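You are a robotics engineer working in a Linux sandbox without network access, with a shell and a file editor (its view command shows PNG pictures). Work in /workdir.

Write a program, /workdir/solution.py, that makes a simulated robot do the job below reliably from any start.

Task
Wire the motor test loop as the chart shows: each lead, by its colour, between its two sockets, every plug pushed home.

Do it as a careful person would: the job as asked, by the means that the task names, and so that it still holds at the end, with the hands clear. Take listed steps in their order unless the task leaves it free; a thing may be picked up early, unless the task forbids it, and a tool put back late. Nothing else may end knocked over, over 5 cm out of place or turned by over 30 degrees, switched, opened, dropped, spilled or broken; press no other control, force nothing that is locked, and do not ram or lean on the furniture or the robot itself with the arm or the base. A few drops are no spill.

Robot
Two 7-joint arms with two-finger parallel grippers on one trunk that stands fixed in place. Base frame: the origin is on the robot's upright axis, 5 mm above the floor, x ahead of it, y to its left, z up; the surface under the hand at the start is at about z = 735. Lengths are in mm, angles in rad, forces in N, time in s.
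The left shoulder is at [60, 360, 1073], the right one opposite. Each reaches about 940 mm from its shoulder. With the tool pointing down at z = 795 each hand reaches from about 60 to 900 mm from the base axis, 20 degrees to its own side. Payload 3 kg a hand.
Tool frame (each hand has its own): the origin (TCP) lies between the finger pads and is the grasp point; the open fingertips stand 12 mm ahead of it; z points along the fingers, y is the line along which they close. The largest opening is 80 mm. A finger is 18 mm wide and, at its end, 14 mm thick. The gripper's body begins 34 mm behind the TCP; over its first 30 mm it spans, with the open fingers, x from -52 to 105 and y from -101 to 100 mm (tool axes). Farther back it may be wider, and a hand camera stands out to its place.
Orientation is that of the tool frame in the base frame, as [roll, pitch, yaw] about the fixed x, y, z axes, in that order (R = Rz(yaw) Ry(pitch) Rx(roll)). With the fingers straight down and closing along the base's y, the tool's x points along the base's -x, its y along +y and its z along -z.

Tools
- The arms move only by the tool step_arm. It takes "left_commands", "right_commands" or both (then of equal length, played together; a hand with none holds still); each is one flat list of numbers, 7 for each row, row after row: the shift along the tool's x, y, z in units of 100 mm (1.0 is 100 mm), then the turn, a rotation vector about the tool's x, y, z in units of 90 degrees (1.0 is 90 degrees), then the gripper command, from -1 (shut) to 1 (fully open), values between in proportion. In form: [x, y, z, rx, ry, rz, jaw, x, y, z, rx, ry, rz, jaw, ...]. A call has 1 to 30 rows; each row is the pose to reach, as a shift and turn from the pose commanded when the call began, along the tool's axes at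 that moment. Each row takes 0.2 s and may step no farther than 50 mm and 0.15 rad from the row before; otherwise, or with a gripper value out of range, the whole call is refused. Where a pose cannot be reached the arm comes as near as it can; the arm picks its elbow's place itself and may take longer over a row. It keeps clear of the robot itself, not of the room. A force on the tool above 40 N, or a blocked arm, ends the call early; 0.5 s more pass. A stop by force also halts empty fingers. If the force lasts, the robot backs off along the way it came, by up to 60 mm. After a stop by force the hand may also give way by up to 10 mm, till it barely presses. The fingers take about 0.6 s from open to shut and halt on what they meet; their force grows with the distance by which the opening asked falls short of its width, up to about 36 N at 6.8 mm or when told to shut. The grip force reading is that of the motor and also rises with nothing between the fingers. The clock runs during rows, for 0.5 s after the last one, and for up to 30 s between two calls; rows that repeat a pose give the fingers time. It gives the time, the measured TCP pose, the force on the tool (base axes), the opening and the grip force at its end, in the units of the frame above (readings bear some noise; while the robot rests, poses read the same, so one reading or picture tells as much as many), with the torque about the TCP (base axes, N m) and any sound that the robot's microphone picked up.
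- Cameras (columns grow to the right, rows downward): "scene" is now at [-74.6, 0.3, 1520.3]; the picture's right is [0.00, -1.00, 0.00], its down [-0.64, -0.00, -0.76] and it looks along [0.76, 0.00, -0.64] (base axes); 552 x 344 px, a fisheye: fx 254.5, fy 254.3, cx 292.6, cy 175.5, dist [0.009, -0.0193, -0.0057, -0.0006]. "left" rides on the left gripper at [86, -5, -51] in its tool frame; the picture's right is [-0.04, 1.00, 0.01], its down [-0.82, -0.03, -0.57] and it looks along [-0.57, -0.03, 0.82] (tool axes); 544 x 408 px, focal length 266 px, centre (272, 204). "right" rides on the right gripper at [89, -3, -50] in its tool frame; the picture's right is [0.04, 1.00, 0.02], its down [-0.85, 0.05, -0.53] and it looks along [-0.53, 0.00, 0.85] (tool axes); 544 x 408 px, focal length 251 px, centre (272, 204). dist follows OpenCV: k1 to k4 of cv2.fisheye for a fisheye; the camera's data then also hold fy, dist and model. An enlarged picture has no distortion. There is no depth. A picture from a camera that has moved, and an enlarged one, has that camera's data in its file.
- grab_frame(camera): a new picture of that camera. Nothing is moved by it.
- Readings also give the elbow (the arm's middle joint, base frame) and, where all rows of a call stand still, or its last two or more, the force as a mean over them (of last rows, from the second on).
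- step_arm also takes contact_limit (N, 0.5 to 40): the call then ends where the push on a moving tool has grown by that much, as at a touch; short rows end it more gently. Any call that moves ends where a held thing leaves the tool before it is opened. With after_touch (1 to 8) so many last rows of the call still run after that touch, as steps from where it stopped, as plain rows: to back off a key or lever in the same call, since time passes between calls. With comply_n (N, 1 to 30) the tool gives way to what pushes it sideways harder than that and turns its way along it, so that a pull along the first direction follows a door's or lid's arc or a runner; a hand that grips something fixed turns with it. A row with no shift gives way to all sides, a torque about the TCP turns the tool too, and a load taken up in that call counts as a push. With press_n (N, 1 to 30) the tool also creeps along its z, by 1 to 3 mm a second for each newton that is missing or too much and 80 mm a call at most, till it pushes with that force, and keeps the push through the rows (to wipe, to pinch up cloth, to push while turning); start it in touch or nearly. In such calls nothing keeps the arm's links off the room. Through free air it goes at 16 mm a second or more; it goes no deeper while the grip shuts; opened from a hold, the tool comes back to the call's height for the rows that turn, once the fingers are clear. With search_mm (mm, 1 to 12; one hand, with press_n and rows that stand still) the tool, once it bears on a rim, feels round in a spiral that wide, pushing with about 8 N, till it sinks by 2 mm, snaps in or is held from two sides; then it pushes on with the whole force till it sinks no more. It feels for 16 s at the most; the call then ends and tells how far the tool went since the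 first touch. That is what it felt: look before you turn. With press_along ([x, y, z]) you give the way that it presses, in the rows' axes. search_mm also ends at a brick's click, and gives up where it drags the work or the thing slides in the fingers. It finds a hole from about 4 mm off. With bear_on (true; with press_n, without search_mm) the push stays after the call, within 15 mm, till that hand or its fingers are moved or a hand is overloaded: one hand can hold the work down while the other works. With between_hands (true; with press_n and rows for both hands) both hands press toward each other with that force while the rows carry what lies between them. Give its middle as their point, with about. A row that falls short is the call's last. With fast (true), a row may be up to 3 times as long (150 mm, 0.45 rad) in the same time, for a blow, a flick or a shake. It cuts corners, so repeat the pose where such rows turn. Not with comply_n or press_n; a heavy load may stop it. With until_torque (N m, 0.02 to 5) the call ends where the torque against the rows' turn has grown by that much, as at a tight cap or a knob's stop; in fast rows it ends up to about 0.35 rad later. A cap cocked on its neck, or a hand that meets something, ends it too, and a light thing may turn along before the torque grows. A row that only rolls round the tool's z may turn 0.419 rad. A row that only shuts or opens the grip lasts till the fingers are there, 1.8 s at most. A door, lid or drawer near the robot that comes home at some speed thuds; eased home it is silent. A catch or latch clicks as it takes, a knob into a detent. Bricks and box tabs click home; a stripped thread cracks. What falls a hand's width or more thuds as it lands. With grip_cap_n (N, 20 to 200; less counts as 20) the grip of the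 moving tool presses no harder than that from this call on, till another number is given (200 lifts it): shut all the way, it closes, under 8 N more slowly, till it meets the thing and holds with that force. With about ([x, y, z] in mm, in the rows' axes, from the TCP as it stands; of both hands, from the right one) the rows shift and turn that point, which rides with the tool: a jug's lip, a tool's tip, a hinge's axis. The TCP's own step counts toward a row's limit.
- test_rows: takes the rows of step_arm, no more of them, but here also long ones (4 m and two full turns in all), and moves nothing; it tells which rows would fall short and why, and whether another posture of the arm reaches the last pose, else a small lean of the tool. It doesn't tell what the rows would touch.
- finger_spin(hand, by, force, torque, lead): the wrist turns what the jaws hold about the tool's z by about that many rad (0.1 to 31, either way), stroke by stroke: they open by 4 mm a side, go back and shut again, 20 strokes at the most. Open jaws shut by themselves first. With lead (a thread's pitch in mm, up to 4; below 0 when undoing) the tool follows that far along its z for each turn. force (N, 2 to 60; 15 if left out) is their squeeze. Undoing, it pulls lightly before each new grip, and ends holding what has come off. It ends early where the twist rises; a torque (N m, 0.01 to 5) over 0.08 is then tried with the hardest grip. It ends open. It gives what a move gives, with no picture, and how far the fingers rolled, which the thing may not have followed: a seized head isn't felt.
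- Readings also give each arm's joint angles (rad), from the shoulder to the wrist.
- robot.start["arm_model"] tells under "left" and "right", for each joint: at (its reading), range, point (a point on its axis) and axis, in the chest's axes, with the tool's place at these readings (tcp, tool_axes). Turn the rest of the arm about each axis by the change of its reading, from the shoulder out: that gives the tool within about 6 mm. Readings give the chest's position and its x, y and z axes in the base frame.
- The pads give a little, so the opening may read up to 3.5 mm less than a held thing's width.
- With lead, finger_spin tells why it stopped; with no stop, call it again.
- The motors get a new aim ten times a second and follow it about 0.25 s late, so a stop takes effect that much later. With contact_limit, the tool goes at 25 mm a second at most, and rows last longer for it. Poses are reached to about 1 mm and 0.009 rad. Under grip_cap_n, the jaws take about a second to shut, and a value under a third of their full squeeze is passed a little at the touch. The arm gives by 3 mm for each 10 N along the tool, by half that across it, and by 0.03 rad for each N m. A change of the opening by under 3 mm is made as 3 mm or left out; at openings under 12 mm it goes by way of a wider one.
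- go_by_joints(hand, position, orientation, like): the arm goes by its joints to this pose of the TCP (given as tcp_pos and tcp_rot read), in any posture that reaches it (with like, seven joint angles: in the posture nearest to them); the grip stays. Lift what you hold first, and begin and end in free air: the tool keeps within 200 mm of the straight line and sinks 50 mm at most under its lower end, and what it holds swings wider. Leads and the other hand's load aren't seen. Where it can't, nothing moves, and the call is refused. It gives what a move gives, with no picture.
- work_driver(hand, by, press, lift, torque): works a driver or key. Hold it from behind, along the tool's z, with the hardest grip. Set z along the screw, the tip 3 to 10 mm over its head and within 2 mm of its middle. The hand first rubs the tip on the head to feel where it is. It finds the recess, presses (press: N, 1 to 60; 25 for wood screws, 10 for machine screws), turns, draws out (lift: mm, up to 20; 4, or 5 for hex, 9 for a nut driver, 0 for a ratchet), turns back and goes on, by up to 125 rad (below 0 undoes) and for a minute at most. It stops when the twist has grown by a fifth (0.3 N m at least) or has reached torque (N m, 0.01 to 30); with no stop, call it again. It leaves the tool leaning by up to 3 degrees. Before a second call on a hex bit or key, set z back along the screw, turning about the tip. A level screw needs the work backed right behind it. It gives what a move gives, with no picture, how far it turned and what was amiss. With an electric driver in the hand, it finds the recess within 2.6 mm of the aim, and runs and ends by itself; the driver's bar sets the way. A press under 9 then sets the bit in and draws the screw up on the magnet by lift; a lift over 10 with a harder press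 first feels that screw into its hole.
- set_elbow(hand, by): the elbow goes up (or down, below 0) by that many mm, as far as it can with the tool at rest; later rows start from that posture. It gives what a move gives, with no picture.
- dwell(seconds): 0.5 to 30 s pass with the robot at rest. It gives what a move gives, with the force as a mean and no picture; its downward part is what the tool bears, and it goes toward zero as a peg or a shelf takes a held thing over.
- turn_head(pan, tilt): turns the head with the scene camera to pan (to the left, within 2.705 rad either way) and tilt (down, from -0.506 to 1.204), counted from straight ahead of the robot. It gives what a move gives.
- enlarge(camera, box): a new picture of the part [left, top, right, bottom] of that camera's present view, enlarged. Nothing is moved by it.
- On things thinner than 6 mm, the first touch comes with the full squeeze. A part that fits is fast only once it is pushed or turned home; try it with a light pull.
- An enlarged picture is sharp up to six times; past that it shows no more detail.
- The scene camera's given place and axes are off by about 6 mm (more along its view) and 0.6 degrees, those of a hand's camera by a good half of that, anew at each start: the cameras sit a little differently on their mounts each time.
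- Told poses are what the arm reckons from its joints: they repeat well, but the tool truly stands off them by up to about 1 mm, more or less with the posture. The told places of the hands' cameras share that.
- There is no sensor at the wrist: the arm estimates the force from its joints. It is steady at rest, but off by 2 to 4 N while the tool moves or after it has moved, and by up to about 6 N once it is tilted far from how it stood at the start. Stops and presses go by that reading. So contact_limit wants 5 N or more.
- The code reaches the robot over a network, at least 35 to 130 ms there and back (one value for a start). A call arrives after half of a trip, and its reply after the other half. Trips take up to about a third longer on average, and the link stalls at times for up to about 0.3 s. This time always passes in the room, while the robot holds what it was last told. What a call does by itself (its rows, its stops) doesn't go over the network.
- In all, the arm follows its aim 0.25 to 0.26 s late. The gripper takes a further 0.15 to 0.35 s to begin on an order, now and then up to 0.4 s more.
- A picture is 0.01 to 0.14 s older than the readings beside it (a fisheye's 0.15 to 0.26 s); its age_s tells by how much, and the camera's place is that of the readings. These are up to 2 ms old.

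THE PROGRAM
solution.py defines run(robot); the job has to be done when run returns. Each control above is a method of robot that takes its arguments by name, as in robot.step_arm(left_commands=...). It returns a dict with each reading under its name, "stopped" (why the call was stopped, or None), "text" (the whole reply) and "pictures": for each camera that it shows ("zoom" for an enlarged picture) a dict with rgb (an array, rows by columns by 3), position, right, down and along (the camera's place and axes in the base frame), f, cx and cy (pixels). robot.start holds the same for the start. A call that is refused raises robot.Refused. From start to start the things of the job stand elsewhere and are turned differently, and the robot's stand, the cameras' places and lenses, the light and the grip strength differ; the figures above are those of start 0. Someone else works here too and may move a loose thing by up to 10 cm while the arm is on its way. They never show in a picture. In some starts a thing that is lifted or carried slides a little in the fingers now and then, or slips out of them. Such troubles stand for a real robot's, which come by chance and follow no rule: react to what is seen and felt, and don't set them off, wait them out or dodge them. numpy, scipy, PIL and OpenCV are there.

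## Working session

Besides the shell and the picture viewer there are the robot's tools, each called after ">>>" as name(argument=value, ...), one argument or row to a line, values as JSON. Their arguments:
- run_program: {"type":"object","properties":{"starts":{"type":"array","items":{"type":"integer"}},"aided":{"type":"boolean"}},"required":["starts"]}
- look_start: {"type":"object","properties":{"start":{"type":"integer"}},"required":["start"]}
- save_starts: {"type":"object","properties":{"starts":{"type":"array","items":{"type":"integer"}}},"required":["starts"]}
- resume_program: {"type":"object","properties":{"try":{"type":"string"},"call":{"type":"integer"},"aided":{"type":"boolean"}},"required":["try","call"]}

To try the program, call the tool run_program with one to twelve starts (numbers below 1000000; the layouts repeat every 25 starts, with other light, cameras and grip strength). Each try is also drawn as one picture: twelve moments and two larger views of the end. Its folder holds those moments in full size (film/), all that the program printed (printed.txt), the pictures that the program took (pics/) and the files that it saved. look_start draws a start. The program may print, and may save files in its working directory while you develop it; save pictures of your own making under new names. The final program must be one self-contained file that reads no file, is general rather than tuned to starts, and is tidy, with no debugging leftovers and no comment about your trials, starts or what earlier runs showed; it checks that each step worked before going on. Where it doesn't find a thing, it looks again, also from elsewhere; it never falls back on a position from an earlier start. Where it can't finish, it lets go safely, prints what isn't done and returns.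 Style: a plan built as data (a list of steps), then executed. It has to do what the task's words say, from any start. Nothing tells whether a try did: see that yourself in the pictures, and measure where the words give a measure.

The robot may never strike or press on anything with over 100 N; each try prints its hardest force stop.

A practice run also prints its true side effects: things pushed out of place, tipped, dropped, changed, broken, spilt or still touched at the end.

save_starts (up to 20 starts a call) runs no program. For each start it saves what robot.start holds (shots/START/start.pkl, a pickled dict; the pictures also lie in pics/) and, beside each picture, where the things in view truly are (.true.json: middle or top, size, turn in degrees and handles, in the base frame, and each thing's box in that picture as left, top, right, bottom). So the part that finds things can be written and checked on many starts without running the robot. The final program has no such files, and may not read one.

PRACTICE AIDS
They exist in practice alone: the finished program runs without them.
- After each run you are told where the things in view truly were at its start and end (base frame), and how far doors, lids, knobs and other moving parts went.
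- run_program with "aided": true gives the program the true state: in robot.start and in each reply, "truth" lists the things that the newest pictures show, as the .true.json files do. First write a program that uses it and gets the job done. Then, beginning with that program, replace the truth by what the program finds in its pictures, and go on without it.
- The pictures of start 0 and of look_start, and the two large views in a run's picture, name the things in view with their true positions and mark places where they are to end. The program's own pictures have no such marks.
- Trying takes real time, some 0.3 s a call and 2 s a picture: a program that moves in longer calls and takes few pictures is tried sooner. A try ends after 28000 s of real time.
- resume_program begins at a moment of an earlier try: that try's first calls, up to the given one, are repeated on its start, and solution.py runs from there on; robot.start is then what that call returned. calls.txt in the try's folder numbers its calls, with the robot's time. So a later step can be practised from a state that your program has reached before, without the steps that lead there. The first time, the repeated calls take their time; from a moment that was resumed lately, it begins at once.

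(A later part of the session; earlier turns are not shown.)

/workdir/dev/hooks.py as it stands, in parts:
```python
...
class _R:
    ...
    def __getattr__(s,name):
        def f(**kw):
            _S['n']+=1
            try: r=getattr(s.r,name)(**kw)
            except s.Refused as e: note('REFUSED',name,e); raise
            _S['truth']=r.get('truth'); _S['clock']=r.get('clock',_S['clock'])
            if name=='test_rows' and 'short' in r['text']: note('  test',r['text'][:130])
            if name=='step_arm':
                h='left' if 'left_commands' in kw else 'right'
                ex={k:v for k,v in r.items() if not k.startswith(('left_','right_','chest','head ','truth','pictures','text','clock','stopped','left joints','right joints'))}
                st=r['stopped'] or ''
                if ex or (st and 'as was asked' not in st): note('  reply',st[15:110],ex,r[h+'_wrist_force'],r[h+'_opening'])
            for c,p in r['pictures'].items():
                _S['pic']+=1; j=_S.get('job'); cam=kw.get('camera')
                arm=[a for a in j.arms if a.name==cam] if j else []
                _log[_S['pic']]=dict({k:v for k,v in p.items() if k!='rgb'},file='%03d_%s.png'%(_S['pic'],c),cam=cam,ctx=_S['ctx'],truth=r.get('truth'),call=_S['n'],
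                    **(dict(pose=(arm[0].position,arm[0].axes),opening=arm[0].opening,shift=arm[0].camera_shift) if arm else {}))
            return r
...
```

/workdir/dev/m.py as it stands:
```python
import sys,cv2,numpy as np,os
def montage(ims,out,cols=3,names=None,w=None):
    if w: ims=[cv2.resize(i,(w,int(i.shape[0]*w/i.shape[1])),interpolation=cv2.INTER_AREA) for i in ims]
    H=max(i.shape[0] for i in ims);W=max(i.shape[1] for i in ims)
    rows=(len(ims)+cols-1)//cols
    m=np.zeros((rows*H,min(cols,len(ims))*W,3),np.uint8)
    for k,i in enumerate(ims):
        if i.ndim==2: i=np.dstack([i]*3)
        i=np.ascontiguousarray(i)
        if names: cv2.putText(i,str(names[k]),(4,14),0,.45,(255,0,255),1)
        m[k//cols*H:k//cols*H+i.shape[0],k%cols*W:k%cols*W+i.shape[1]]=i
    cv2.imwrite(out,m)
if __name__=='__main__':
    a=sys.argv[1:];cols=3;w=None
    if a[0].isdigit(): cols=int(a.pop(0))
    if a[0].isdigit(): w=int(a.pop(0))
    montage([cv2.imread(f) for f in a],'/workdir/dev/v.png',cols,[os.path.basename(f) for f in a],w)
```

```bash
cd /workdir && cut -c1-250 runs/013_start0/trace.txt
```

```text
 11   12 {'red': [1, 3], 'yellow': [2, 7], 'green': [6, 9], 'blue': [5, 8], 'black': [0, 4]}
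 41   51 sockets [784.7 -41.7 735.7] -5.7 head [  1.8  -1.  -11.5] [ 0.1 -0.1 -1. ] [array([-0.2,  3.9,  1.1]), array([-0.7,  1.8,  2.7])] true table [735.0, 735.0]
 41   51   own left [ 0.1 -0.2  0.  -0.4 -0.6 -1.  -0.9 -1.3  0.1 -0.2] [ 283.3  236.5  153.2  106.4   23.3  -23.4 -106.7 -153.5 -236.7 -283.5] [33.4 33.3 32.9 33.  33.4 33.2 33.1 33.1 34.2 33.9]
 41   51   own right [ 0.1 -0.2  0.9  0.6  0.7  0.5  1.1  0.7  0.1 -0.2] [ 283.3  236.5  153.7  106.9   23.7  -23.  -106.4 -153.2 -236.7 -283.5] [33.4 33.3 33.5 33.3 34.  33.6 33.5 33.8 34.2 33.9]
 44   51 === lead green 0.0
 47   51 survey p23 [([-28, -151], -123, 0.85), ([-15, 286], 62, 0.83)] [[-14, 289, 5, 90], [-31, -152, 5, 90]]
 48   51  plan left at [-91.  72.] lead -67 hand 138 tilt 0 op 24 front 263 cost 3.9 -> lay [-256.   51.] -15
 51   56  do p24 left at [-99. 102.] lead -99 hand 131 tilt 0 op 42 front 293 cost 6.6 -> lay [-251.  -34.] -75
 55   64   took rise -0.1 op 2.7 grip 36 [0.2 1.2 0.9]
 65   79 survey p27 [([-170, 116], 27, 0.86), ([-14, -158], -60, 0.8)] [[-169, 118, 5, 89], [-14, -159, 5, 90]]
 66   79  plan right at [-269.  -22.] lead -82 hand -82 tilt 0 op 15 front 320 cost 4.4 -> lay [-251.  -54.] -75
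 69   83  do p28 right at [-270.  -10.] lead -97 hand -97 tilt 30 op 15 front 331 cost 6.5 -> lay [-251.  -54.] -75
 73   93   took rise 0.6 op 2.7 grip 36 [-0.1  1.3  2. ]
 83  104 survey p31 [([-188, 92], 42, 0.88)] [[-191, 93, 8, 90], [-7, -172, 5, 90]]
 84  104  plan right at [-251.  -60.] lead 108 hand -47 tilt 0 op 24 front 184 cost 2.7 -> lay [-246.  -51.] 15
 87  109  do p32 right at [-259.  -38.] lead 80 hand -100 tilt 0 op 15 front 161 cost 2.4 -> lay [-246.  -51.] 15
 91  118   took rise 0.8 op 2.7 grip 36 [ 0.1 -0.2  1.1]
101  131 survey p35 [([-175, 66], 39, 0.89), ([-17, -177], -25, 0.78)] [[-177, 68, 8, 89], [-17, -176, 5, 90]]
102  131  plan right at [ -61. -162.] lead 0 hand -180 tilt 0 op 15 front 58 cost 0.0 -> lay [-119.  -80.] 0
105  135  do p36 right at [ -61. -161.] lead -2 hand -182 tilt 0 op 15 front 59 cost 0.1 -> lay [-120.  -80.] 0
109  143   took rise 0.9 op 2.2 grip 36 [-0.4  0.1  0. ]
119  155 survey p39 [([-72, -89], -10, 0.88), ([-174, 63], 27, 0.87)] [[-176, 64, 8, 89], [-72, -88, 5, 90]]
120  155  plan right at [-80. -87.] lead -10 hand -10 tilt 30 op 22 front 19 cost 0.0 -> socket 9
123  159  do p40 right at [-80. -86.] lead -13 hand -13 tilt 30 op 22 front 19 cost 0.0 -> socket 9
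127  167   took rise 0.9 op 9.2 grip 36 [0.7 0.1 0.3]
134  176   press from [ -33.3 -283.7   43.1] [-1.   0.7 -0.7]
135  180   reply 3 (right hand): it sank and bears again, or is held from two sides; the commanded pose is now t {'the right tool went since the first touch': [13.0, -0.9, 0.2], 'heard': 'snap'} [-0.5, 0.1, -0.1] 9.2
135  180   press to [ -20.2 -283.3   43.4]
139  183   plugged p43 [[-177, 65, 8, 90], [-12, -282, 32, 90]]
145  189 survey p46 [([-174, 62], 53, 0.89)] [[-177, 65, 8, 90], [-12, -282, 32, 90]]
146  189  plan right at [-191. -175.] lead 127 hand -53 tilt 0 op 15 front 268 cost 3.8 -> lay [-226. -289.] -15
149  192  do p47 right at [-199. -171.] lead 126 hand -54 tilt 0 op 15 front 261 cost 2.9 -> lay [-236. -289.] -15
153  200   took rise 0.6 op 2.2 grip 36 [-0.6 -0.5 -0.8]
154  205   reply  {'heard': 'pop'} [0.1, -0.2, 0.1] 2.2
164  217 survey p50 [([-136, -89], 82, 0.93)] [[-138, -87, 5, 88], [-41, -297, 5, 90]]
165  217  plan right at [-161. -248.] lead 77 hand -103 tilt 0 op 15 front 173 cost 2.4 -> lay [-224. -260.] -30
168  220  do p51 right at [-166. -228.] lead 86 hand -94 tilt 0 op 15 front 155 cost 1.4 -> lay [-236. -289.] -15
172  228   took rise 0.7 op 2.2 grip 36 [-0.2  1.  -0.9]
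182  242 survey p54 [([-140, -226], 77, 0.91)] [[-141, -222, 5, 90], [-80, -291, 5, 90]]
183  242  plan right at [-171. -260.] lead -31 hand -31 tilt 0 op 15 front 70 cost 0.2 -> lay [-131.  -90.] 0
186  246  do p55 right at [-176. -256.] lead -33 hand -33 tilt 0 op 15 front 77 cost 0.3 -> lay [-138. -150.] 0
190  253   took rise 0.6 op 1.6 grip 36 [0.  1.  0.4]
200  266 survey p58 [([-56, -210], -55, 0.91)] [[-116, -202, 10, 97], [-61, -208, 9, 88]]
201  266  plan right at [ -96. -132.] lead -42 hand -42 tilt 0 op 15 front 103 cost 1.9 -> lay [-164. -100.] 0
204  269  do p59 right at [ -91. -136.] lead -45 hand -45 tilt 15 op 15 front 97 cost 1.3 -> lay [-158. -120.] 0
208  277   took rise 0.9 op 1.9 grip 36 [ 0.8 -0.8  0.8]
218  290 survey p62 [([-75, -213], -26, 0.91)] [[-82, -126, 5, 90], [-77, -212, 5, 90]]
219  290  plan right at [ -82. -210.] lead -26 hand -26 tilt 40 op 19 front 19 cost 2.3 -> socket 6
225  300  do p64 right at [ -98. -139.] lead -145 hand -145 tilt 0 op 15 front 130 cost 1.4 -> lay [-209. -153.] -75
229  308 PRINT green lead: the fingers do not hold it (they are 9.7 mm apart); trying again
230  308 PRINT Could not connect the green lead: the green lead is not connected yet
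230  308 === lead black 0.0
236  313 survey p67 [([-203, 62], 46, 0.82), ([-23, -236], -28, 0.57)] [[-206, 65, 8, 91], [-24, -236, 5, 90]]
237  313  plan left at [-240.   21.] lead 40 hand 40 tilt 0 op 15 front 69 cost 0.2 -> lay [-163.   15.] 30
240  318  do p68 left at [-245.   21.] lead 44 hand 44 tilt 0 op 15 front 73 cost 0.3 -> lay [-157.   13.] 30
244  325   took rise -0.2 op 1.6 grip 36 [ 1.3 -1.   1.6]
254  338 survey p71 [([-109, 44], 26, 0.69), ([-23, -237], -26, 0.62)] [[-109, 47, 5, 87], [-24, -237, 5, 90]]
255  338  plan right at [-116.   41.] lead 26 hand 26 tilt 30 op 22 front 19 cost 0.0 -> socket 4
258  342  do p72 right at [-115.   42.] lead 25 hand 25 tilt 30 op 22 front 19 cost 0.0 -> socket 4
262  350   took rise 0.6 op 9.2 grip 36 [-0.5  0.3 -1.2]
269  358   press from [-33.   23.9  44.1] [-0.7  0.3  0. ]
270  362   reply 3 (right hand): it sank and bears again, or is held from two sides; the commanded pose is now t {'the right tool went since the first touch': [10.2, -0.8, -1.0], 'heard': 'snap'} [-1.1, 0.1, -0.9] 9.2
270  362   press to [-19.8  23.9  42.8]
274  365   plugged p75 [[-11, 25, 33, 89], [-24, -237, 5, 90]]
280  371 survey p78 [([-24, -237], -26, 0.62)] [[-11, 25, 33, 89], [-24, -237, 5, 90]]
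280  371 PRINT Could not connect the black lead: the black lead cannot be taken as it lies
280  371 === lead red 0.0
283  371 survey p81 [([-128, -238], -83, 0.94), ([-138, 228], 59, 0.92)] [[-138, 229, 5, 90], [-129, -238, 5, 90]]
284  371  plan right at [-129. -230.] lead -83 hand -83 tilt 30 op 22 front 19 cost 0.0 -> socket 3
287  375  do p82 right at [-128. -229.] lead -86 hand -86 tilt 30 op 22 front 19 cost 0.0 -> socket 3
291  382   took rise 0.5 op 9.5 grip 36 [-0.1  0.7  0.3]
298  394   press from [-34.  106.7  42.7] [-0.2  0.4 -1.1]
299  397   reply 3 (right hand): it sank and bears again, or is held from two sides; the commanded pose is now t {'the right tool went since the first touch': [13.1, -1.0, 0.3], 'heard': 'snap'} [-1.8, 0.1, -0.4] 9.5
299  397   press to [-20.2 107.5  43.3]
303  400   plugged p85 [[-129, 239, 5, 90], [-10, 108, 32, 90]]
309  406 survey p88 [([-129, 238], 48, 0.9)] [[-129, 239, 5, 90], [-10, 108, 32, 90]]
310  406  plan left at [-135.  232.] lead 49 hand 49 tilt 30 op 22 front 19 cost 0.0 -> socket 1
313  410  do p89 left at [-134.  232.] lead 50 hand 50 tilt 30 op 22 front 19 cost 0.0 -> socket 1
317  418   took rise -0.2 op 9.5 grip 36 [1.3 0.8 1.6]
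324  427   press from [-31.6 237.2  42.7] [ 0.5  0.1 -0.4]
325  430   reply 3 (left hand): it sank and bears again, or is held from two sides; the commanded pose is now th {'the left tool went since the first touch': [10.0, -0.7, 0.0], 'heard': 'snap'} [-2.7, 0.1, -0.1] 9.5
325  430   press to [-21.1 237.3  43. ]
329  434   plugged p92 [[-10, 238, 33, 89], [-10, 108, 32, 90]]
329  434 === lead yellow 0.0
335  440 survey p95 [([-148, 327], 81, 0.94), ([-256, -116], -110, 0.87)] [[-149, 328, 5, 90]]
336  440  plan left at [-149.  319.] lead 82 hand 82 tilt 30 op 22 front 19 cost 0.0 -> socket 2
339  443  do p96 left at [-149.  319.] lead 83 hand 83 tilt 30 op 22 front 19 cost 0.0 -> socket 2
343  451   took rise -0.3 op 9.2 grip 37 [2.8 0.5 1.5]
350  461   press from [-29.9 154.3  41.8] [ 2.6 -0.1  1.7]
351  465   reply 3 (left hand): it sank and bears again, or is held from two sides; the commanded pose is now th {'the left tool went since the first touch': [7.1, -0.6, 0.3], 'heard': 'snap'} [0.7, -0.1, 0.7] 9.2
351  465   press to [-19.9 154.1  42.4]
355  469   plugged p99 [[-11, 154, 32, 90]]
361  475 survey p102 [([-257, -120], -114, 0.92)] [[-11, 154, 32, 90]]
362  475  plan right at [-254. -112.] lead -115 hand -115 tilt 30 op 22 front 19 cost 0.0 -> socket 7
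365  478  do p103 right at [-254. -111.] lead -117 hand -117 tilt 30 op 22 front 19 cost 0.0 -> socket 7
369  486   took rise 0.7 op 9.2 grip 36 [0.2 1.6 0.3]
376  496   press from [ -29.6 -153.6   43.4] [-0.4 -0.2 -1.2]
377  500   reply 3 (right hand): it sank and bears again, or is held from two sides; the commanded pose is now t {'the right tool went since the first touch': [9.4, -0.8, 0.1], 'heard': 'snap'} [-1.5, -0.7, 0.7] 9.2
377  500   press to [ -19.7 -153.2   43.5]
381  503   plugged p106 [[-11, 154, 32, 90], [-12, -152, 33, 89]]
381  503 === lead blue 0.0
387  509 survey p109 [([-254, 286], 97, 0.9), ([-157, -192], -75, 0.88)] [[-254, 288, 5, 90], [-159, -191, 5, 90]]
388  509  plan left at [-253.  278.] lead 98 hand 98 tilt 30 op 22 front 19 cost 0.0 -> socket 5
391  513  do p110 left at [-253.  279.] lead 101 hand 101 tilt 30 op 22 front 19 cost 0.0 -> socket 5
395  521   took rise -0.3 op 9.2 grip 36 [2.9 1.3 1.1]
402  532   press from [-31.2 -22.7  42. ] [0.4 0.  0. ]
403  535   reply 3 (left hand): it sank and bears again, or is held from two sides; the commanded pose is now th {'the left tool went since the first touch': [9.4, -1.0, 0.2], 'heard': 'snap'} [-0.4, 0.6, 0.9] 9.2
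403  535   press to [-20.8 -23.   42.7]
407  539   plugged p113 [[-12, -23, 33, 90], [-141, -233, 5, 90]]
413  546 survey p116 [([-140, -235], -32, 0.84)] [[-141, -233, 5, 90]]
414  546  plan right at [-147. -230.] lead -33 hand -33 tilt 30 op 22 front 19 cost 0.0 -> socket 8
417  549  do p117 right at [-147. -229.] lead -33 hand -33 tilt 30 op 22 front 19 cost 0.0 -> socket 8
421  556   took rise 0.7 op 9.5 grip 36 [-0.7  0.2 -1. ]
428  565   press from [ -30.6 -236.8   42.8] [-0.5 -0.5 -1.2]
429  569   reply 3 (right hand): it sank and bears again, or is held from two sides; the commanded pose is now t {'the right tool went since the first touch': [8.5, -0.7, 0.3], 'heard': 'snap'} [-3.0, 0.1, -0.4] 9.5
429  569   press to [ -20.5 -236.4   43.3]
433  572   plugged p120 [[-12, -236, 33, 90]]
439  578 === lead black 0.0
442  578 survey p126 [] [[-11, 25, 32, 90], [-27, -234, 5, 90]]
443  578  plan left at [-96.  38.] lead 172 hand 172 tilt 0 op 15 front 196 cost 2.3 -> lay [-190.   56.] 60
446  582  do p127 left at [-87.  33.] lead 166 hand 166 tilt 0 op 15 front 205 cost 2.4 -> lay [-180.   66.] 60
450  590   took rise -0.2 op 2.2 grip 36 [ 0.9 -0.6  1.1]
451  593   reply 7 (left hand): the force on the tool passed its limit at 48 N (the readings are from after the  {'stops so far': '1, the hardest at 48 N'} [8.6, -3.9, -3.9] 2.4
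451  593 PRINT black lead: the left arm did not get there (stopped in row 7 (left hand): the force on the tool passed its limit at 48 N (the readings are from after the stop); the commanded pose is now the measured one); trying again
452  595   reply 4 (left hand): the force on the tool passed its limit at 55 N (the readings are from after the  {'stops so far': '2, the hardest at 55 N'} [12.8, -4.4, -4.0] 2.4
453  596   reply 4 (left hand): the force on the tool changed by as much as was asked; the commanded pose now li {'stops so far': '2, the hardest at 55 N'} [12.9, -5.6, -4.0] 2.4
454  599   reply  {'stops so far': '2, the hardest at 55 N'} [0.0, -0.2, 1.4] 22.1
455  600   reply  {'stops so far': '2, the hardest at 55 N'} [1.1, 0.0, 0.3] 22.1
456  603   reply  {'stops so far': '2, the hardest at 55 N'} [0.0, -0.7, 1.5] 22.1
460  604 survey p130 [] [[-12, 25, 33, 89], [-28, -236, 5, 90]]
461  604  plan left at [-66.  40.] lead 162 hand 162 tilt 0 op 15 front 217 cost 2.8 -> lay [-171.   34.] 75
462  608   reply  {'stops so far': '2, the hardest at 55 N'} [-0.1, -1.8, 1.4] 60.2
464  608  do p131 left at [-74.  20.] lead 152 hand 152 tilt -15 op 15 front 215 cost 3.0 -> lay [-171.   34.] 75
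465  611   reply  {'stops so far': '2, the hardest at 55 N'} [1.2, -0.9, 2.4] 15.4
466  612   reply  {'stops so far': '2, the hardest at 55 N'} [0.7, -1.2, 2.4] 15.4
467  615   reply 13 (left hand): the force on the tool changed by as much as was asked; the commanded pose now l {'stops so far': '2, the hardest at 55 N'} [0.2, -1.4, 3.2] 15.4
468  617   reply  {'stops so far': '2, the hardest at 55 N'} [2.7, -0.9, 4.1] 2.2
468  617   took rise 1.0 op 2.2 grip 36 [ 2.7 -0.9  4.1]
469  620   reply  {'heard': 'pop', 'stops so far': '2, the hardest at 55 N'} [0.2, -1.2, 1.0] 1.6
470  622   reply 6 (left hand): the force on the tool changed by as much as was asked; the commanded pose now li {'stops so far': '2, the hardest at 55 N'} [0.2, -1.3, 3.1] 1.6
471  624   reply  {'stops so far': '2, the hardest at 55 N'} [0.4, -1.0, 1.1] 19.7
472  625   reply  {'stops so far': '2, the hardest at 55 N'} [-0.6, -1.6, -0.4] 19.7
473  626   reply  {'stops so far': '2, the hardest at 55 N'} [0.3, -0.7, 1.6] 19.7
474  629   reply  {'stops so far': '2, the hardest at 55 N'} [1.3, -1.3, 0.8] 19.7
478  631 survey p134 [([-114, -18], -51, 0.68)] [[-117, -18, 8, 79], [-44, -249, 5, 90]]
478  631 PRINT Could not connect the black lead: the black lead cannot be taken as it lies
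478  631 === lead green 0.0
481  631 survey p137 [([-89, -203], -63, 0.94)] [[-48, -128, 5, 90], [-90, -203, 5, 90]]
482  631  plan right at [ -84. -138.] lead -177 hand -177 tilt 0 op 15 front 93 cost 0.5 -> lay [-169. -199.] -75
483  635   reply  {'stops so far': '2, the hardest at 55 N'} [-1.1, -0.1, 0.1] 59.4
485  635  do p138 right at [ -89. -136.] lead 178 hand -182 tilt 0 op 15 front 88 cost 0.5 -> lay [-168. -203.] -75
486  637   reply  {'stops so far': '2, the hardest at 55 N'} [-1.2, -0.5, 0.2] 14.6
487  638   reply  {'stops so far': '2, the hardest at 55 N'} [-0.4, -0.6, 1.0] 14.6
488  642   reply 13 (right hand): the force on the tool changed by as much as was asked; the commanded pose now  {'stops so far': '2, the hardest at 55 N'} [0.3, -0.1, 0.6] 14.6
489  643   reply  {'stops so far': '2, the hardest at 55 N'} [0.3, -0.1, 0.6] 1.6
489  643   took rise 0.9 op 1.6 grip 36 [ 0.3 -0.1  0.6]
490  648   reply  {'stops so far': '2, the hardest at 55 N'} [0.5, 0.0, -0.8] 1.6
491  649   reply  {'stops so far': '2, the hardest at 55 N'} [-0.1, -0.3, 0.3] 1.6
492  651   reply 6 (right hand): the force on the tool changed by as much as was asked; the commanded pose now l {'stops so far': '2, the hardest at 55 N'} [0.1, 0.9, 0.3] 1.6
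493  652   reply  {'stops so far': '2, the hardest at 55 N'} [-1.9, 1.0, 2.3] 19.4
494  654   reply  {'stops so far': '2, the hardest at 55 N'} [-0.2, -0.9, -0.6] 19.7
495  655   reply  {'stops so far': '2, the hardest at 55 N'} [-0.1, -0.2, 0.4] 19.7
496  657   reply  {'stops so far': '2, the hardest at 55 N'} [0.2, 0.3, -0.8] 19.7
500  659 survey p141 [([-170, -168], 107, 0.8)] [[-175, -163, 8, 88], [-75, -242, 5, 90]]
501  659  plan right at [-176. -226.] lead -10 hand -10 tilt 0 op 15 front 87 cost 0.5 -> lay [-179. -246.] -30
502  662   reply  {'stops so far': '2, the hardest at 55 N'} [0.0, 0.4, -0.1] 59.7
504  662  do p142 right at [-181. -222.] lead 0 hand 0 tilt 0 op 15 front 93 cost 0.5 -> lay [-184. -243.] -30
505  665   reply  {'stops so far': '2, the hardest at 55 N'} [0.0, 0.4, -1.0] 15.1
506  666   reply  {'stops so far': '2, the hardest at 55 N'} [0.1, 0.6, -0.7] 15.1
507  669   reply 12 (right hand): the force on the tool changed by as much as was asked; the commanded pose now  {'stops so far': '2, the hardest at 55 N'} [-0.4, 0.2, 0.0] 15.1
508  670   reply  {'stops so far': '2, the hardest at 55 N'} [-0.3, -0.2, 0.3] 2.2
508  670   took rise 0.8 op 2.2 grip 36 [-0.3 -0.2  0.3]
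509  674   reply  {'stops so far': '2, the hardest at 55 N'} [-0.4, 0.5, -0.7] 2.2
510  676   reply  {'stops so far': '2, the hardest at 55 N'} [-0.8, 1.0, 0.4] 2.2
511  677   reply  {'stops so far': '2, the hardest at 55 N'} [-0.8, 0.9, 0.4] 20.2
512  678   reply  {'stops so far': '2, the hardest at 55 N'} [0.3, -0.5, -0.1] 20.2
513  679   reply  {'stops so far': '2, the hardest at 55 N'} [0.7, 0.3, -1.2] 20.2
514  682   reply  {'stops so far': '2, the hardest at 55 N'} [-0.5, 0.6, -0.2] 20.2
518  683 survey p145 [([-164, -309], -113, 0.93)] [[-166, -308, 5, 89], [-86, -230, 5, 87]]
519  683  plan right at [-160. -302.] lead -114 hand -114 tilt 30 op 22 front 19 cost 0.0 -> socket 6
520  686   reply  {'stops so far': '2, the hardest at 55 N'} [-0.2, 1.4, 0.3] 60.2
522  686  do p146 right at [-162. -300.] lead -115 hand -115 tilt 30 op 22 front 19 cost 0.0 -> socket 6
523  688   reply  {'stops so far': '2, the hardest at 55 N'} [-0.9, 0.7, 0.2] 22.1
524  689   reply  {'stops so far': '2, the hardest at 55 N'} [-0.8, 1.5, 1.4] 22.1
525  692   reply 12 (right hand): the force on the tool changed by as much as was asked; the commanded pose now  {'stops so far': '2, the hardest at 55 N'} [0.7, 0.9, 0.1] 22.1
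526  694   reply  {'stops so far': '2, the hardest at 55 N'} [0.8, 0.8, 0.2] 9.5
526  694   took rise 0.8 op 9.5 grip 36 [0.8 0.8 0.2]
527  699   reply  {'stops so far': '2, the hardest at 55 N'} [-0.7, -0.2, -0.6] 9.5
530  700   reply  {'stops so far': '2, the hardest at 55 N'} [-1.2, -0.1, -1.2] 9.5
531  702   reply  {'stops so far': '2, the hardest at 55 N'} [-1.0, -0.4, -1.2] 9.5
532  703   reply  {'stops so far': '2, the hardest at 55 N'} [-1.9, -0.4, -1.7] 9.5
533  705   reply 8 (right hand): the force on the tool changed by as much as was asked; the commanded pose now l {'stops so far': '2, the hardest at 55 N'} [-0.7, -0.4, -0.1] 9.5
533  705   press from [ -30.2 -106.2   43.5] [-0.7 -0.4 -0.1]
534  709   reply 3 (right hand): it sank and bears again, or is held from two sides; the commanded pose is now t {'the right tool went since the first touch': [9.1, -1.1, 0.4], 'heard': 'snap', 'stops so far': '2, the hardest at 55 N'} [-0.8, 0.5, -0
534  709   press to [ -20.5 -106.4   43.9]
535  710   reply  {'stops so far': '2, the hardest at 55 N'} [0.1, 0.2, -0.8] 19.4
536  711   reply  {'stops so far': '2, the hardest at 55 N'} [-0.9, -0.2, -1.1] 19.4
537  712   reply  {'stops so far': '2, the hardest at 55 N'} [0.0, -0.3, -0.7] 19.4
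538  712   plugged p149 [[-11, -106, 33, 88], [-86, -228, 5, 90]]
539  714   reply  {'stops so far': '2, the hardest at 55 N'} [-0.1, 0.6, -1.2] 19.4
540  717   reply  {'stops so far': '2, the hardest at 55 N'} [0.1, 0.4, -1.2] 19.4
544  718 === lead black 1.0
547  718 survey p155 [([-44, -250], -58, 0.73)] [[-137, -36, 7, 80], [-45, -250, 5, 90]]
548  718  plan right at [-100. -173.] lead -48 hand -48 tilt 0 op 15 front 109 cost 0.8 -> lay [-187.   -3.] 15
549  722   reply  {'stops so far': '2, the hardest at 55 N'} [-0.5, 0.1, -0.5] 59.4
551  722  do p156 right at [-104. -170.] lead -54 hand -54 tilt 0 op 15 front 114 cost 0.8 -> lay [-192.   -5.] 15
552  724   reply  {'stops so far': '2, the hardest at 55 N'} [-0.6, 0.6, -0.8] 14.9
553  725   reply  {'stops so far': '2, the hardest at 55 N'} [0.1, 0.0, -1.4] 14.9
554  728   reply 12 (right hand): the force on the tool changed by as much as was asked; the commanded pose now  {'stops so far': '2, the hardest at 55 N'} [0.2, 0.2, -0.5] 14.9
555  729   reply  {'stops so far': '2, the hardest at 55 N'} [-0.1, 0.4, -0.4] 2.2
555  729   took rise 0.8 op 2.2 grip 36 [-0.1  0.4 -0.4]
556  734   reply  {'stops so far': '2, the hardest at 55 N'} [0.3, 0.4, -1.3] 2.2
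557  735   reply  {'stops so far': '2, the hardest at 55 N'} [-0.4, 0.0, -0.5] 2.2
558  737   reply  {'stops so far': '2, the hardest at 55 N'} [-0.2, 0.0, -0.1] 2.2
559  738   reply  {'stops so far': '2, the hardest at 55 N'} [-0.1, -0.1, -0.2] 20.2
560  739   reply  {'stops so far': '2, the hardest at 55 N'} [0.4, 0.7, -1.4] 20.2
561  740   reply  {'stops so far': '2, the hardest at 55 N'} [0.1, -0.3, -0.3] 20.2
562  743   reply  {'stops so far': '2, the hardest at 55 N'} [0.3, 0.5, -1.6] 20.2
566  744 survey p159 [] [[-247, -405, 23, 22], [-245, -473, 268, 13]]
566  744 PRINT Could not connect the black lead: the black lead cannot be taken as it lies
569  744 === lead black 2.0
572  744 survey p165 [] [[-247, -405, 23, 22], [-245, -473, 268, 13]]
572  744 PRINT Could not connect the black lead: the black lead cannot be taken as it lies
575  744 === lead black 3.0
578  744 survey p171 [] [[-247, -405, 23, 22], [-245, -473, 268, 13]]
578  744 PRINT Could not connect the black lead: the black lead cannot be taken as it lies
578  744 PRINT Not done: the black lead(s).
578  744 real time 1074
```

View /workdir/runs/013_start0/film.png

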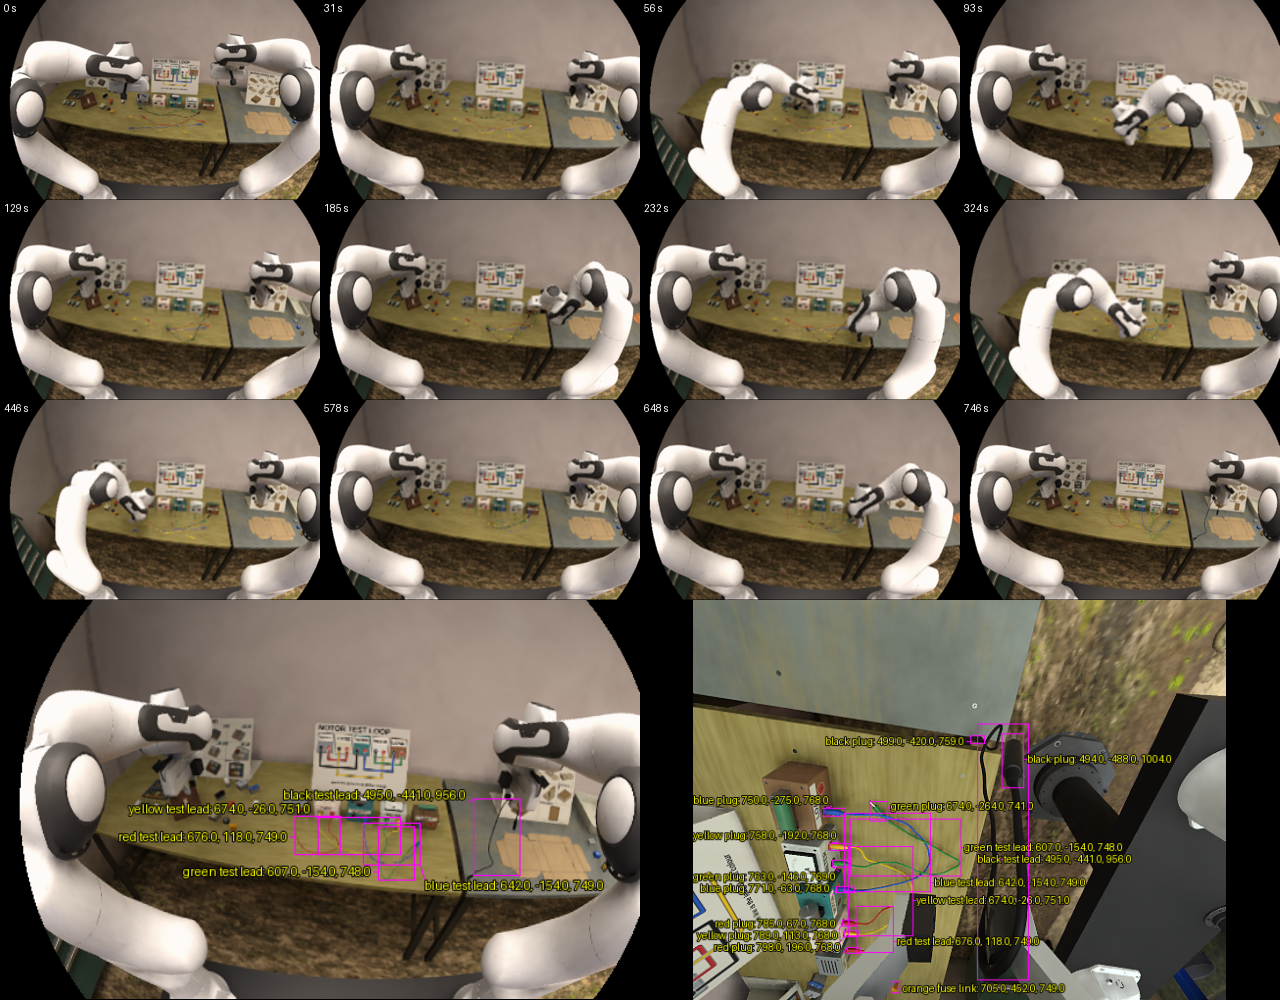

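```bash
cd /workdir && sed -i "s/'truth','pictures','text','clock','stopped'/'truth','pictures','text','clock','stopped','stops so'/" dev/hooks.py && grep -v "press from\|press to\|took rise\|it sank" runs/013_start1/trace.txt | cut -c1-190
```

```text
 11   12 {'red': [1, 3], 'yellow': [2, 7], 'green': [6, 9], 'blue': [5, 8], 'black': [0, 4]}
 41   55 sockets [790.7 -69.5 731.8] -5.7 head [-2.2 -1.8 -1. ] [ 0.3  0.  -0.3] [array([-2.5, -2.5,  2.3]), array([0.7, 3.2, 6.5])] true table [731.0, 731.0]
 41   55   own left [-0.7  0.2  0.6  0.5  0.6  0.2 -1.3 -0.4 -0.3 -0.3] [ 283.2  238.1  153.5  108.    23.5  -22.1 -106.9 -151.8 -238.5 -283.3] [33.7 32.8 32.4 32.5 32.3 32.7 34.2 33.4 34.4 
 41   55   own right [-0.7  0.2 -0.1  0.2  0.1  0.2  0.7  0.8 -0.3 -0.3] [ 283.2  238.1  152.1  107.1   22.1  -22.9 -108.1 -153.5 -238.5 -283.3] [33.7 32.8 34.1 33.9 33.8 34.  33.1 33.1 34.4
 44   55 === lead black 0.0
 47   55 survey p23 [([-50, -295], -85, 0.83), ([-54, 189], 82, 0.62)] [[-54, 189, 6, 90], [-52, -297, 6, 90]]
 47   55 PRINT Could not connect the black lead: the black lead cannot be taken as it lies
 47   55 === lead red 0.0
 50   55 survey p26 [([-64, 376], 96, 0.95), ([-130, -97], -97, 0.94)] [[-63, 375, 6, 90], [-130, -98, 6, 90]]
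 51   55  plan left at [-63. 368.] lead 97 hand 97 tilt 0 op 22 front 19 cost -0.3 -> lay [-200.  320.] 75
 54   61  do p27 left at [-62. 361.] lead 101 hand 101 tilt 0 op 22 front 19 cost -0.3 -> lay [-200.  320.] 75
 68   80 survey p30 [([-210, 344], 115, 0.96), ([-129, -103], -102, 0.91)] [[-209, 344, 6, 90], [-130, -105, 6, 90]]
 69   80  plan left at [-207.  337.] lead 116 hand 116 tilt 30 op 22 front 19 cost 0.0 -> socket 1
 72   83  do p31 left at [-206.  333.] lead 116 hand 116 tilt 30 op 22 front 19 cost 0.0 -> socket 1
 88  111   plugged p34 [[-10, 236, 33, 91], [-136, -115, 6, 90]]
 94  117 survey p37 [([-135, -113], -106, 0.91)] [[-10, 236, 33, 91], [-136, -115, 6, 90]]
 95  117  plan right at [-120.  -73.] lead -112 hand -112 tilt 0 op 15 front 54 cost 0.0 -> lay [-219.   -6.] -75
 98  121  do p38 right at [-120.  -73.] lead -114 hand -114 tilt 0 op 15 front 54 cost 0.0 -> lay [-219.   -6.] -75
112  143 survey p41 [([-240, -104], -126, 0.88)] [[-10, 237, 33, 90], [-241, -106, 6, 90]]
113  143  plan right at [-235.  -97.] lead -126 hand -126 tilt 30 op 22 front 19 cost 0.0 -> socket 3
116  147  do p42 right at [-235.  -99.] lead -127 hand -127 tilt 30 op 22 front 19 cost 0.0 -> socket 3
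132  175   plugged p45 [[-10, 237, 33, 90], [-10, 106, 33, 90]]
132  175 === lead green 0.0
138  181 survey p48 [([-70, -222], -84, 0.94), ([-98, 261], 82, 0.78)] [[-98, 261, 6, 90], [-72, -224, 6, 90]]
138  181 PRINT Could not connect the green lead: the green lead cannot be taken as it lies
138  181 === lead blue 0.0
141  181 survey p51 [([-156, -153], -92, 0.93), ([-145, 330], 77, 0.88)] [[-144, 329, 6, 90], [-156, -155, 6, 89]]
142  181  plan left at [-147.  322.] lead 78 hand 78 tilt 30 op 22 front 19 cost 0.0 -> socket 5
145  186  do p52 left at [-147.  319.] lead 82 hand 82 tilt 30 op 22 front 19 cost 0.0 -> socket 5
161  212   plugged p55 [[-10, -24, 33, 90], [-132, -235, 6, 90]]
167  218 survey p58 [([-132, -234], -52, 0.86)] [[-10, -24, 33, 90], [-132, -235, 6, 90]]
168  218  plan right at [-137. -228.] lead -52 hand -52 tilt 30 op 22 front 19 cost 0.0 -> socket 8
171  222  do p59 right at [-137. -227.] lead -53 hand -53 tilt 30 op 22 front 19 cost 0.0 -> socket 8
187  247   plugged p62 [[-10, -24, 33, 90], [-10, -239, 33, 90]]
187  247 === lead yellow 0.0
193  253 survey p65 [([-198, 253], 65, 0.94), ([-249, -180], -134, 0.91)] [[-197, 252, 6, 90], [-252, -180, 6, 90]]
194  253  plan left at [-201.  245.] lead 66 hand 66 tilt 30 op 22 front 19 cost 0.0 -> socket 2
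197  256  do p66 left at [-202.  243.] lead 67 hand 67 tilt 30 op 22 front 19 cost 0.0 -> socket 2
213  280   plugged p69 [[-10, 151, 33, 90], [-252, -182, 6, 90]]
219  286 survey p72 [([-249, -181], -138, 0.89)] [[-10, 151, 33, 90], [-252, -182, 6, 90]]
220  286  plan right at [-243. -176.] lead -138 hand -138 tilt 30 op 22 front 19 cost 0.0 -> socket 7
223  289  do p73 right at [-246. -177.] lead -141 hand -141 tilt 30 op 22 front 19 cost 0.0 -> socket 7
240  318   plugged p76 [[-10, 151, 33, 90], [-10, -154, 32, 91]]
246  324 === lead black 0.0
249  324 survey p82 [([-50, -295], -87, 0.82), ([-54, 190], 83, 0.68)] [[-54, 189, 6, 90], [-52, -297, 6, 90]]
249  324 PRINT Could not connect the black lead: the black lead cannot be taken as it lies
249  324 === lead green 0.0
252  324 survey p85 [([-70, -222], -83, 0.91), ([-98, 261], 82, 0.77)] [[-98, 261, 6, 90], [-72, -224, 6, 90]]
252  324 PRINT Could not connect the green lead: the green lead cannot be taken as it lies
255  324 === lead black 1.0
258  324 survey p91 [([-50, -295], -87, 0.82), ([-54, 190], 83, 0.68)] [[-54, 189, 6, 90], [-52, -297, 6, 90]]
258  324 PRINT Could not connect the black lead: the black lead cannot be taken as it lies
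258  324 === lead green 1.0
261  324 survey p94 [([-70, -222], -82, 0.91), ([-98, 261], 82, 0.76)] [[-98, 261, 6, 90], [-72, -224, 6, 90]]
262  324  plan right at [-89.  31.] lead -80 hand -55 tilt 0 op 24 front 269 cost 5.1 -> lay [-251.  -44.] -75
265  331  do p95 right at [-93.  21.] lead -71 hand -46 tilt 0 op 24 front 259 cost 3.4 -> lay [-251.  -44.] -75
279  351 survey p98 [([-90, -106], -37, 0.89), ([-97, 99], 18, 0.77)] [[-96, 98, 9, 73], [-89, -108, 6, 90]]
280  351  plan left at [-194.  -36.] lead -22 hand -22 tilt 0 op 15 front 138 cost 1.2 -> lay [-225.  -31.] 15
283  356  do p99 left at [-193.  -41.] lead -21 hand -21 tilt 0 op 15 front 136 cost 1.2 -> lay [-223.  -30.] 15
297  379 survey p102 [([-99, -6], 13, 0.88), ([-95, 100], 18, 0.79)] [[-94, 99, 8, 76], [-99, -5, 6, 90]]
298  379  plan left at [-175.   71.] lead 19 hand 19 tilt 0 op 15 front 97 cost 0.6 -> lay [-217.  101.] 30
301  383  do p103 left at [-175.   72.] lead 21 hand 21 tilt 0 op 15 front 96 cost 0.6 -> lay [-217.  101.] 30
315  404 survey p106 [([-98, -6], 8, 0.89), ([-140, 137], 12, 0.87)] [[-139, 136, 6, 90], [-97, -6, 6, 90]]
316  404  plan right at [-148.  135.] lead 13 hand 13 tilt 30 op 22 front 19 cost 1.3 -> socket 6
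319  409  do p107 right at [-147.  135.] lead 13 hand 13 tilt 40 op 22 front 19 cost 1.8 -> socket 6
331  444   reply  {'the right tool went since the first touch': [2.8, 0.2, 2.1]} [-9.1, 1.1, -7.1] 9.2
332  446 PRINT green lead: the plug stopped 3.2 mm short of home; trying again
341  457 survey p112 [([-101, -8], 43, 0.89), ([-116, -108], -32, 0.87)] [[-121, -108, 11, 87], [-100, -7, 7, 87]]
342  457  plan left at [-229.  -93.] lead 16 hand 16 tilt 0 op 15 front 169 cost 1.6 -> lay [-274.   90.] 30
345  462  do p113 left at [-237.  -63.] lead -13 hand -13 tilt 0 op 15 front 168 cost 1.6 -> lay [-274.   90.] 30
359  483 survey p116 [([-161, 85], -32, 0.91), ([-102, -4], 20, 0.88)] [[-160, 83, 6, 90], [-102, -5, 6, 90]]
360  483  plan right at [-168.   89.] lead -32 hand -32 tilt 30 op 22 front 19 cost 0.0 -> socket 6
363  488  do p117 right at [-167.   89.] lead -35 hand -35 tilt 30 op 22 front 19 cost 0.1 -> socket 6
379  512   plugged p120 [[-10, -109, 33, 90], [-104, -1, 7, 84]]
385  517 survey p123 [([-103, -2], 66, 0.92)] [[-10, -109, 33, 90], [-104, -1, 7, 84]]
386  517  plan left at [-106.   -9.] lead 66 hand 66 tilt 30 op 22 front 19 cost 0.9 -> lay [-210.  -20.] 15
389  522  do p124 left at [-110.  -10.] lead 64 hand 64 tilt 0 op 22 front 19 cost 0.5 -> lay [-210.  -20.] 15
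399  542   reply  {'heard': 'thud'} [0.9, -1.8, 0.9] 20.0
403  544 survey p127 [([-168, 0], 79, 0.93)] [[-10, -109, 33, 90], [-168, 1, 7, 87]]
404  544  plan right at [-145. -115.] lead 81 hand -99 tilt 0 op 15 front 134 cost 1.1 -> lay [-225. -170.] 0
407  548  do p128 right at [-148. -106.] lead 92 hand -88 tilt -15 op 15 front 125 cost 1.9 -> lay [-202. -263.] -15
418  573   reply  {'heard': 'thud'} [1.0, 0.0, 0.2] 20.2
422  574 survey p131 [([-188, -287], -1, 0.85)] [[-10, -109, 33, 90], [-187, -286, 6, 90]]
423  574  plan right at [-196. -287.] lead -1 hand -1 tilt 30 op 22 front 19 cost 0.0 -> socket 9
426  578  do p132 right at [-196. -285.] lead -1 hand -1 tilt 30 op 22 front 19 cost 0.0 -> socket 9
442  603   plugged p135 [[-10, -109, 33, 90], [-10, -284, 33, 90]]
448  610 === lead black 2.0
451  610 survey p141 [([-54, 189], 84, 0.66)] [[-54, 189, 6, 90], [-52, -297, 6, 90]]
452  610  plan right at [-58.  39.] lead 78 hand 28 tilt 30 op 42 front 170 cost 6.5 -> lay [-250.    6.] 60
455  616  do p142 right at [-58.  49.] lead 79 hand 29 tilt 30 op 42 front 160 cost 4.9 -> lay [-250.    6.] 60
469  637 survey p145 [([-62, -228], -72, 0.56)] [[-119, 27, 7, 83], [-60, -240, 6, 90]]
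470  637  plan right at [ -76. -181.] lead -64 hand -39 tilt 30 op 24 front 60 cost 1.9 -> lay [-231. -150.] -75
473  641  do p146 right at [ -81. -172.] lead -63 hand -38 tilt 15 op 24 front 71 cost 1.5 -> lay [-233. -140.] -75
487  662 survey p149 [([-169, -260], -105, 0.63)] [[-96, 21, 8, 79], [-172, -260, 8, 76]]
488  662  plan right at [-167. -252.] lead -105 hand -105 tilt 30 op 22 front 19 cost 1.8 -> socket 4
491  665  do p150 right at [-171. -251.] lead -89 hand -89 tilt 30 op 22 front 19 cost 1.8 -> socket 4
504  691 PRINT black lead: the plug stopped -7.5 mm short of home; trying again
513  701 survey p155 [([-29, -11], -28, 0.64), ([-20, -17], -29, 0.57)] [[-132, 28, 7, 85], [-28, -13, 6, 90]]
514  701  plan right at [-68.   6.] lead 18 hand -187 tilt 0 op 24 front 54 cost 0.7 -> lay [-144.   -9.] 15
517  706  do p156 right at [-63.   6.] lead -1 hand -181 tilt 0 op 15 front 50 cost 0.3 -> lay [-140.   -8.] 15
531  725 survey p159 [([-64, 26], 14, 0.7)] [[-132, 28, 7, 85], [-63, 26, 6, 90]]
532  725  plan left at [-72.  24.] lead 15 hand 15 tilt 30 op 22 front 19 cost 0.0 -> socket 0
535  730  do p160 left at [-72.  24.] lead 17 hand 17 tilt 30 op 22 front 19 cost 0.0 -> socket 0
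551  761   plugged p163 [[-120, 48, 8, 76], [-10, 281, 33, 90]]
557  767 survey p166 [] [[-120, 48, 8, 76], [-10, 281, 33, 90]]
557  767 PRINT Could not connect the black lead: the black lead cannot be taken as it lies
560  767 === lead black 3.0
563  767 survey p172 [] [[-120, 48, 8, 76], [-10, 281, 33, 90]]
563  767 PRINT Could not connect the black lead: the black lead cannot be taken as it lies
563  767 PRINT Not done: the black lead(s).
563  767 real time 1140
```

```bash
cd /workdir/runs/013_start0 && python3 /workdir/dev/m.py 2 800 map023.png map027.png map046.png map078.png map126.png map155.png
```

```text
(no output)
```

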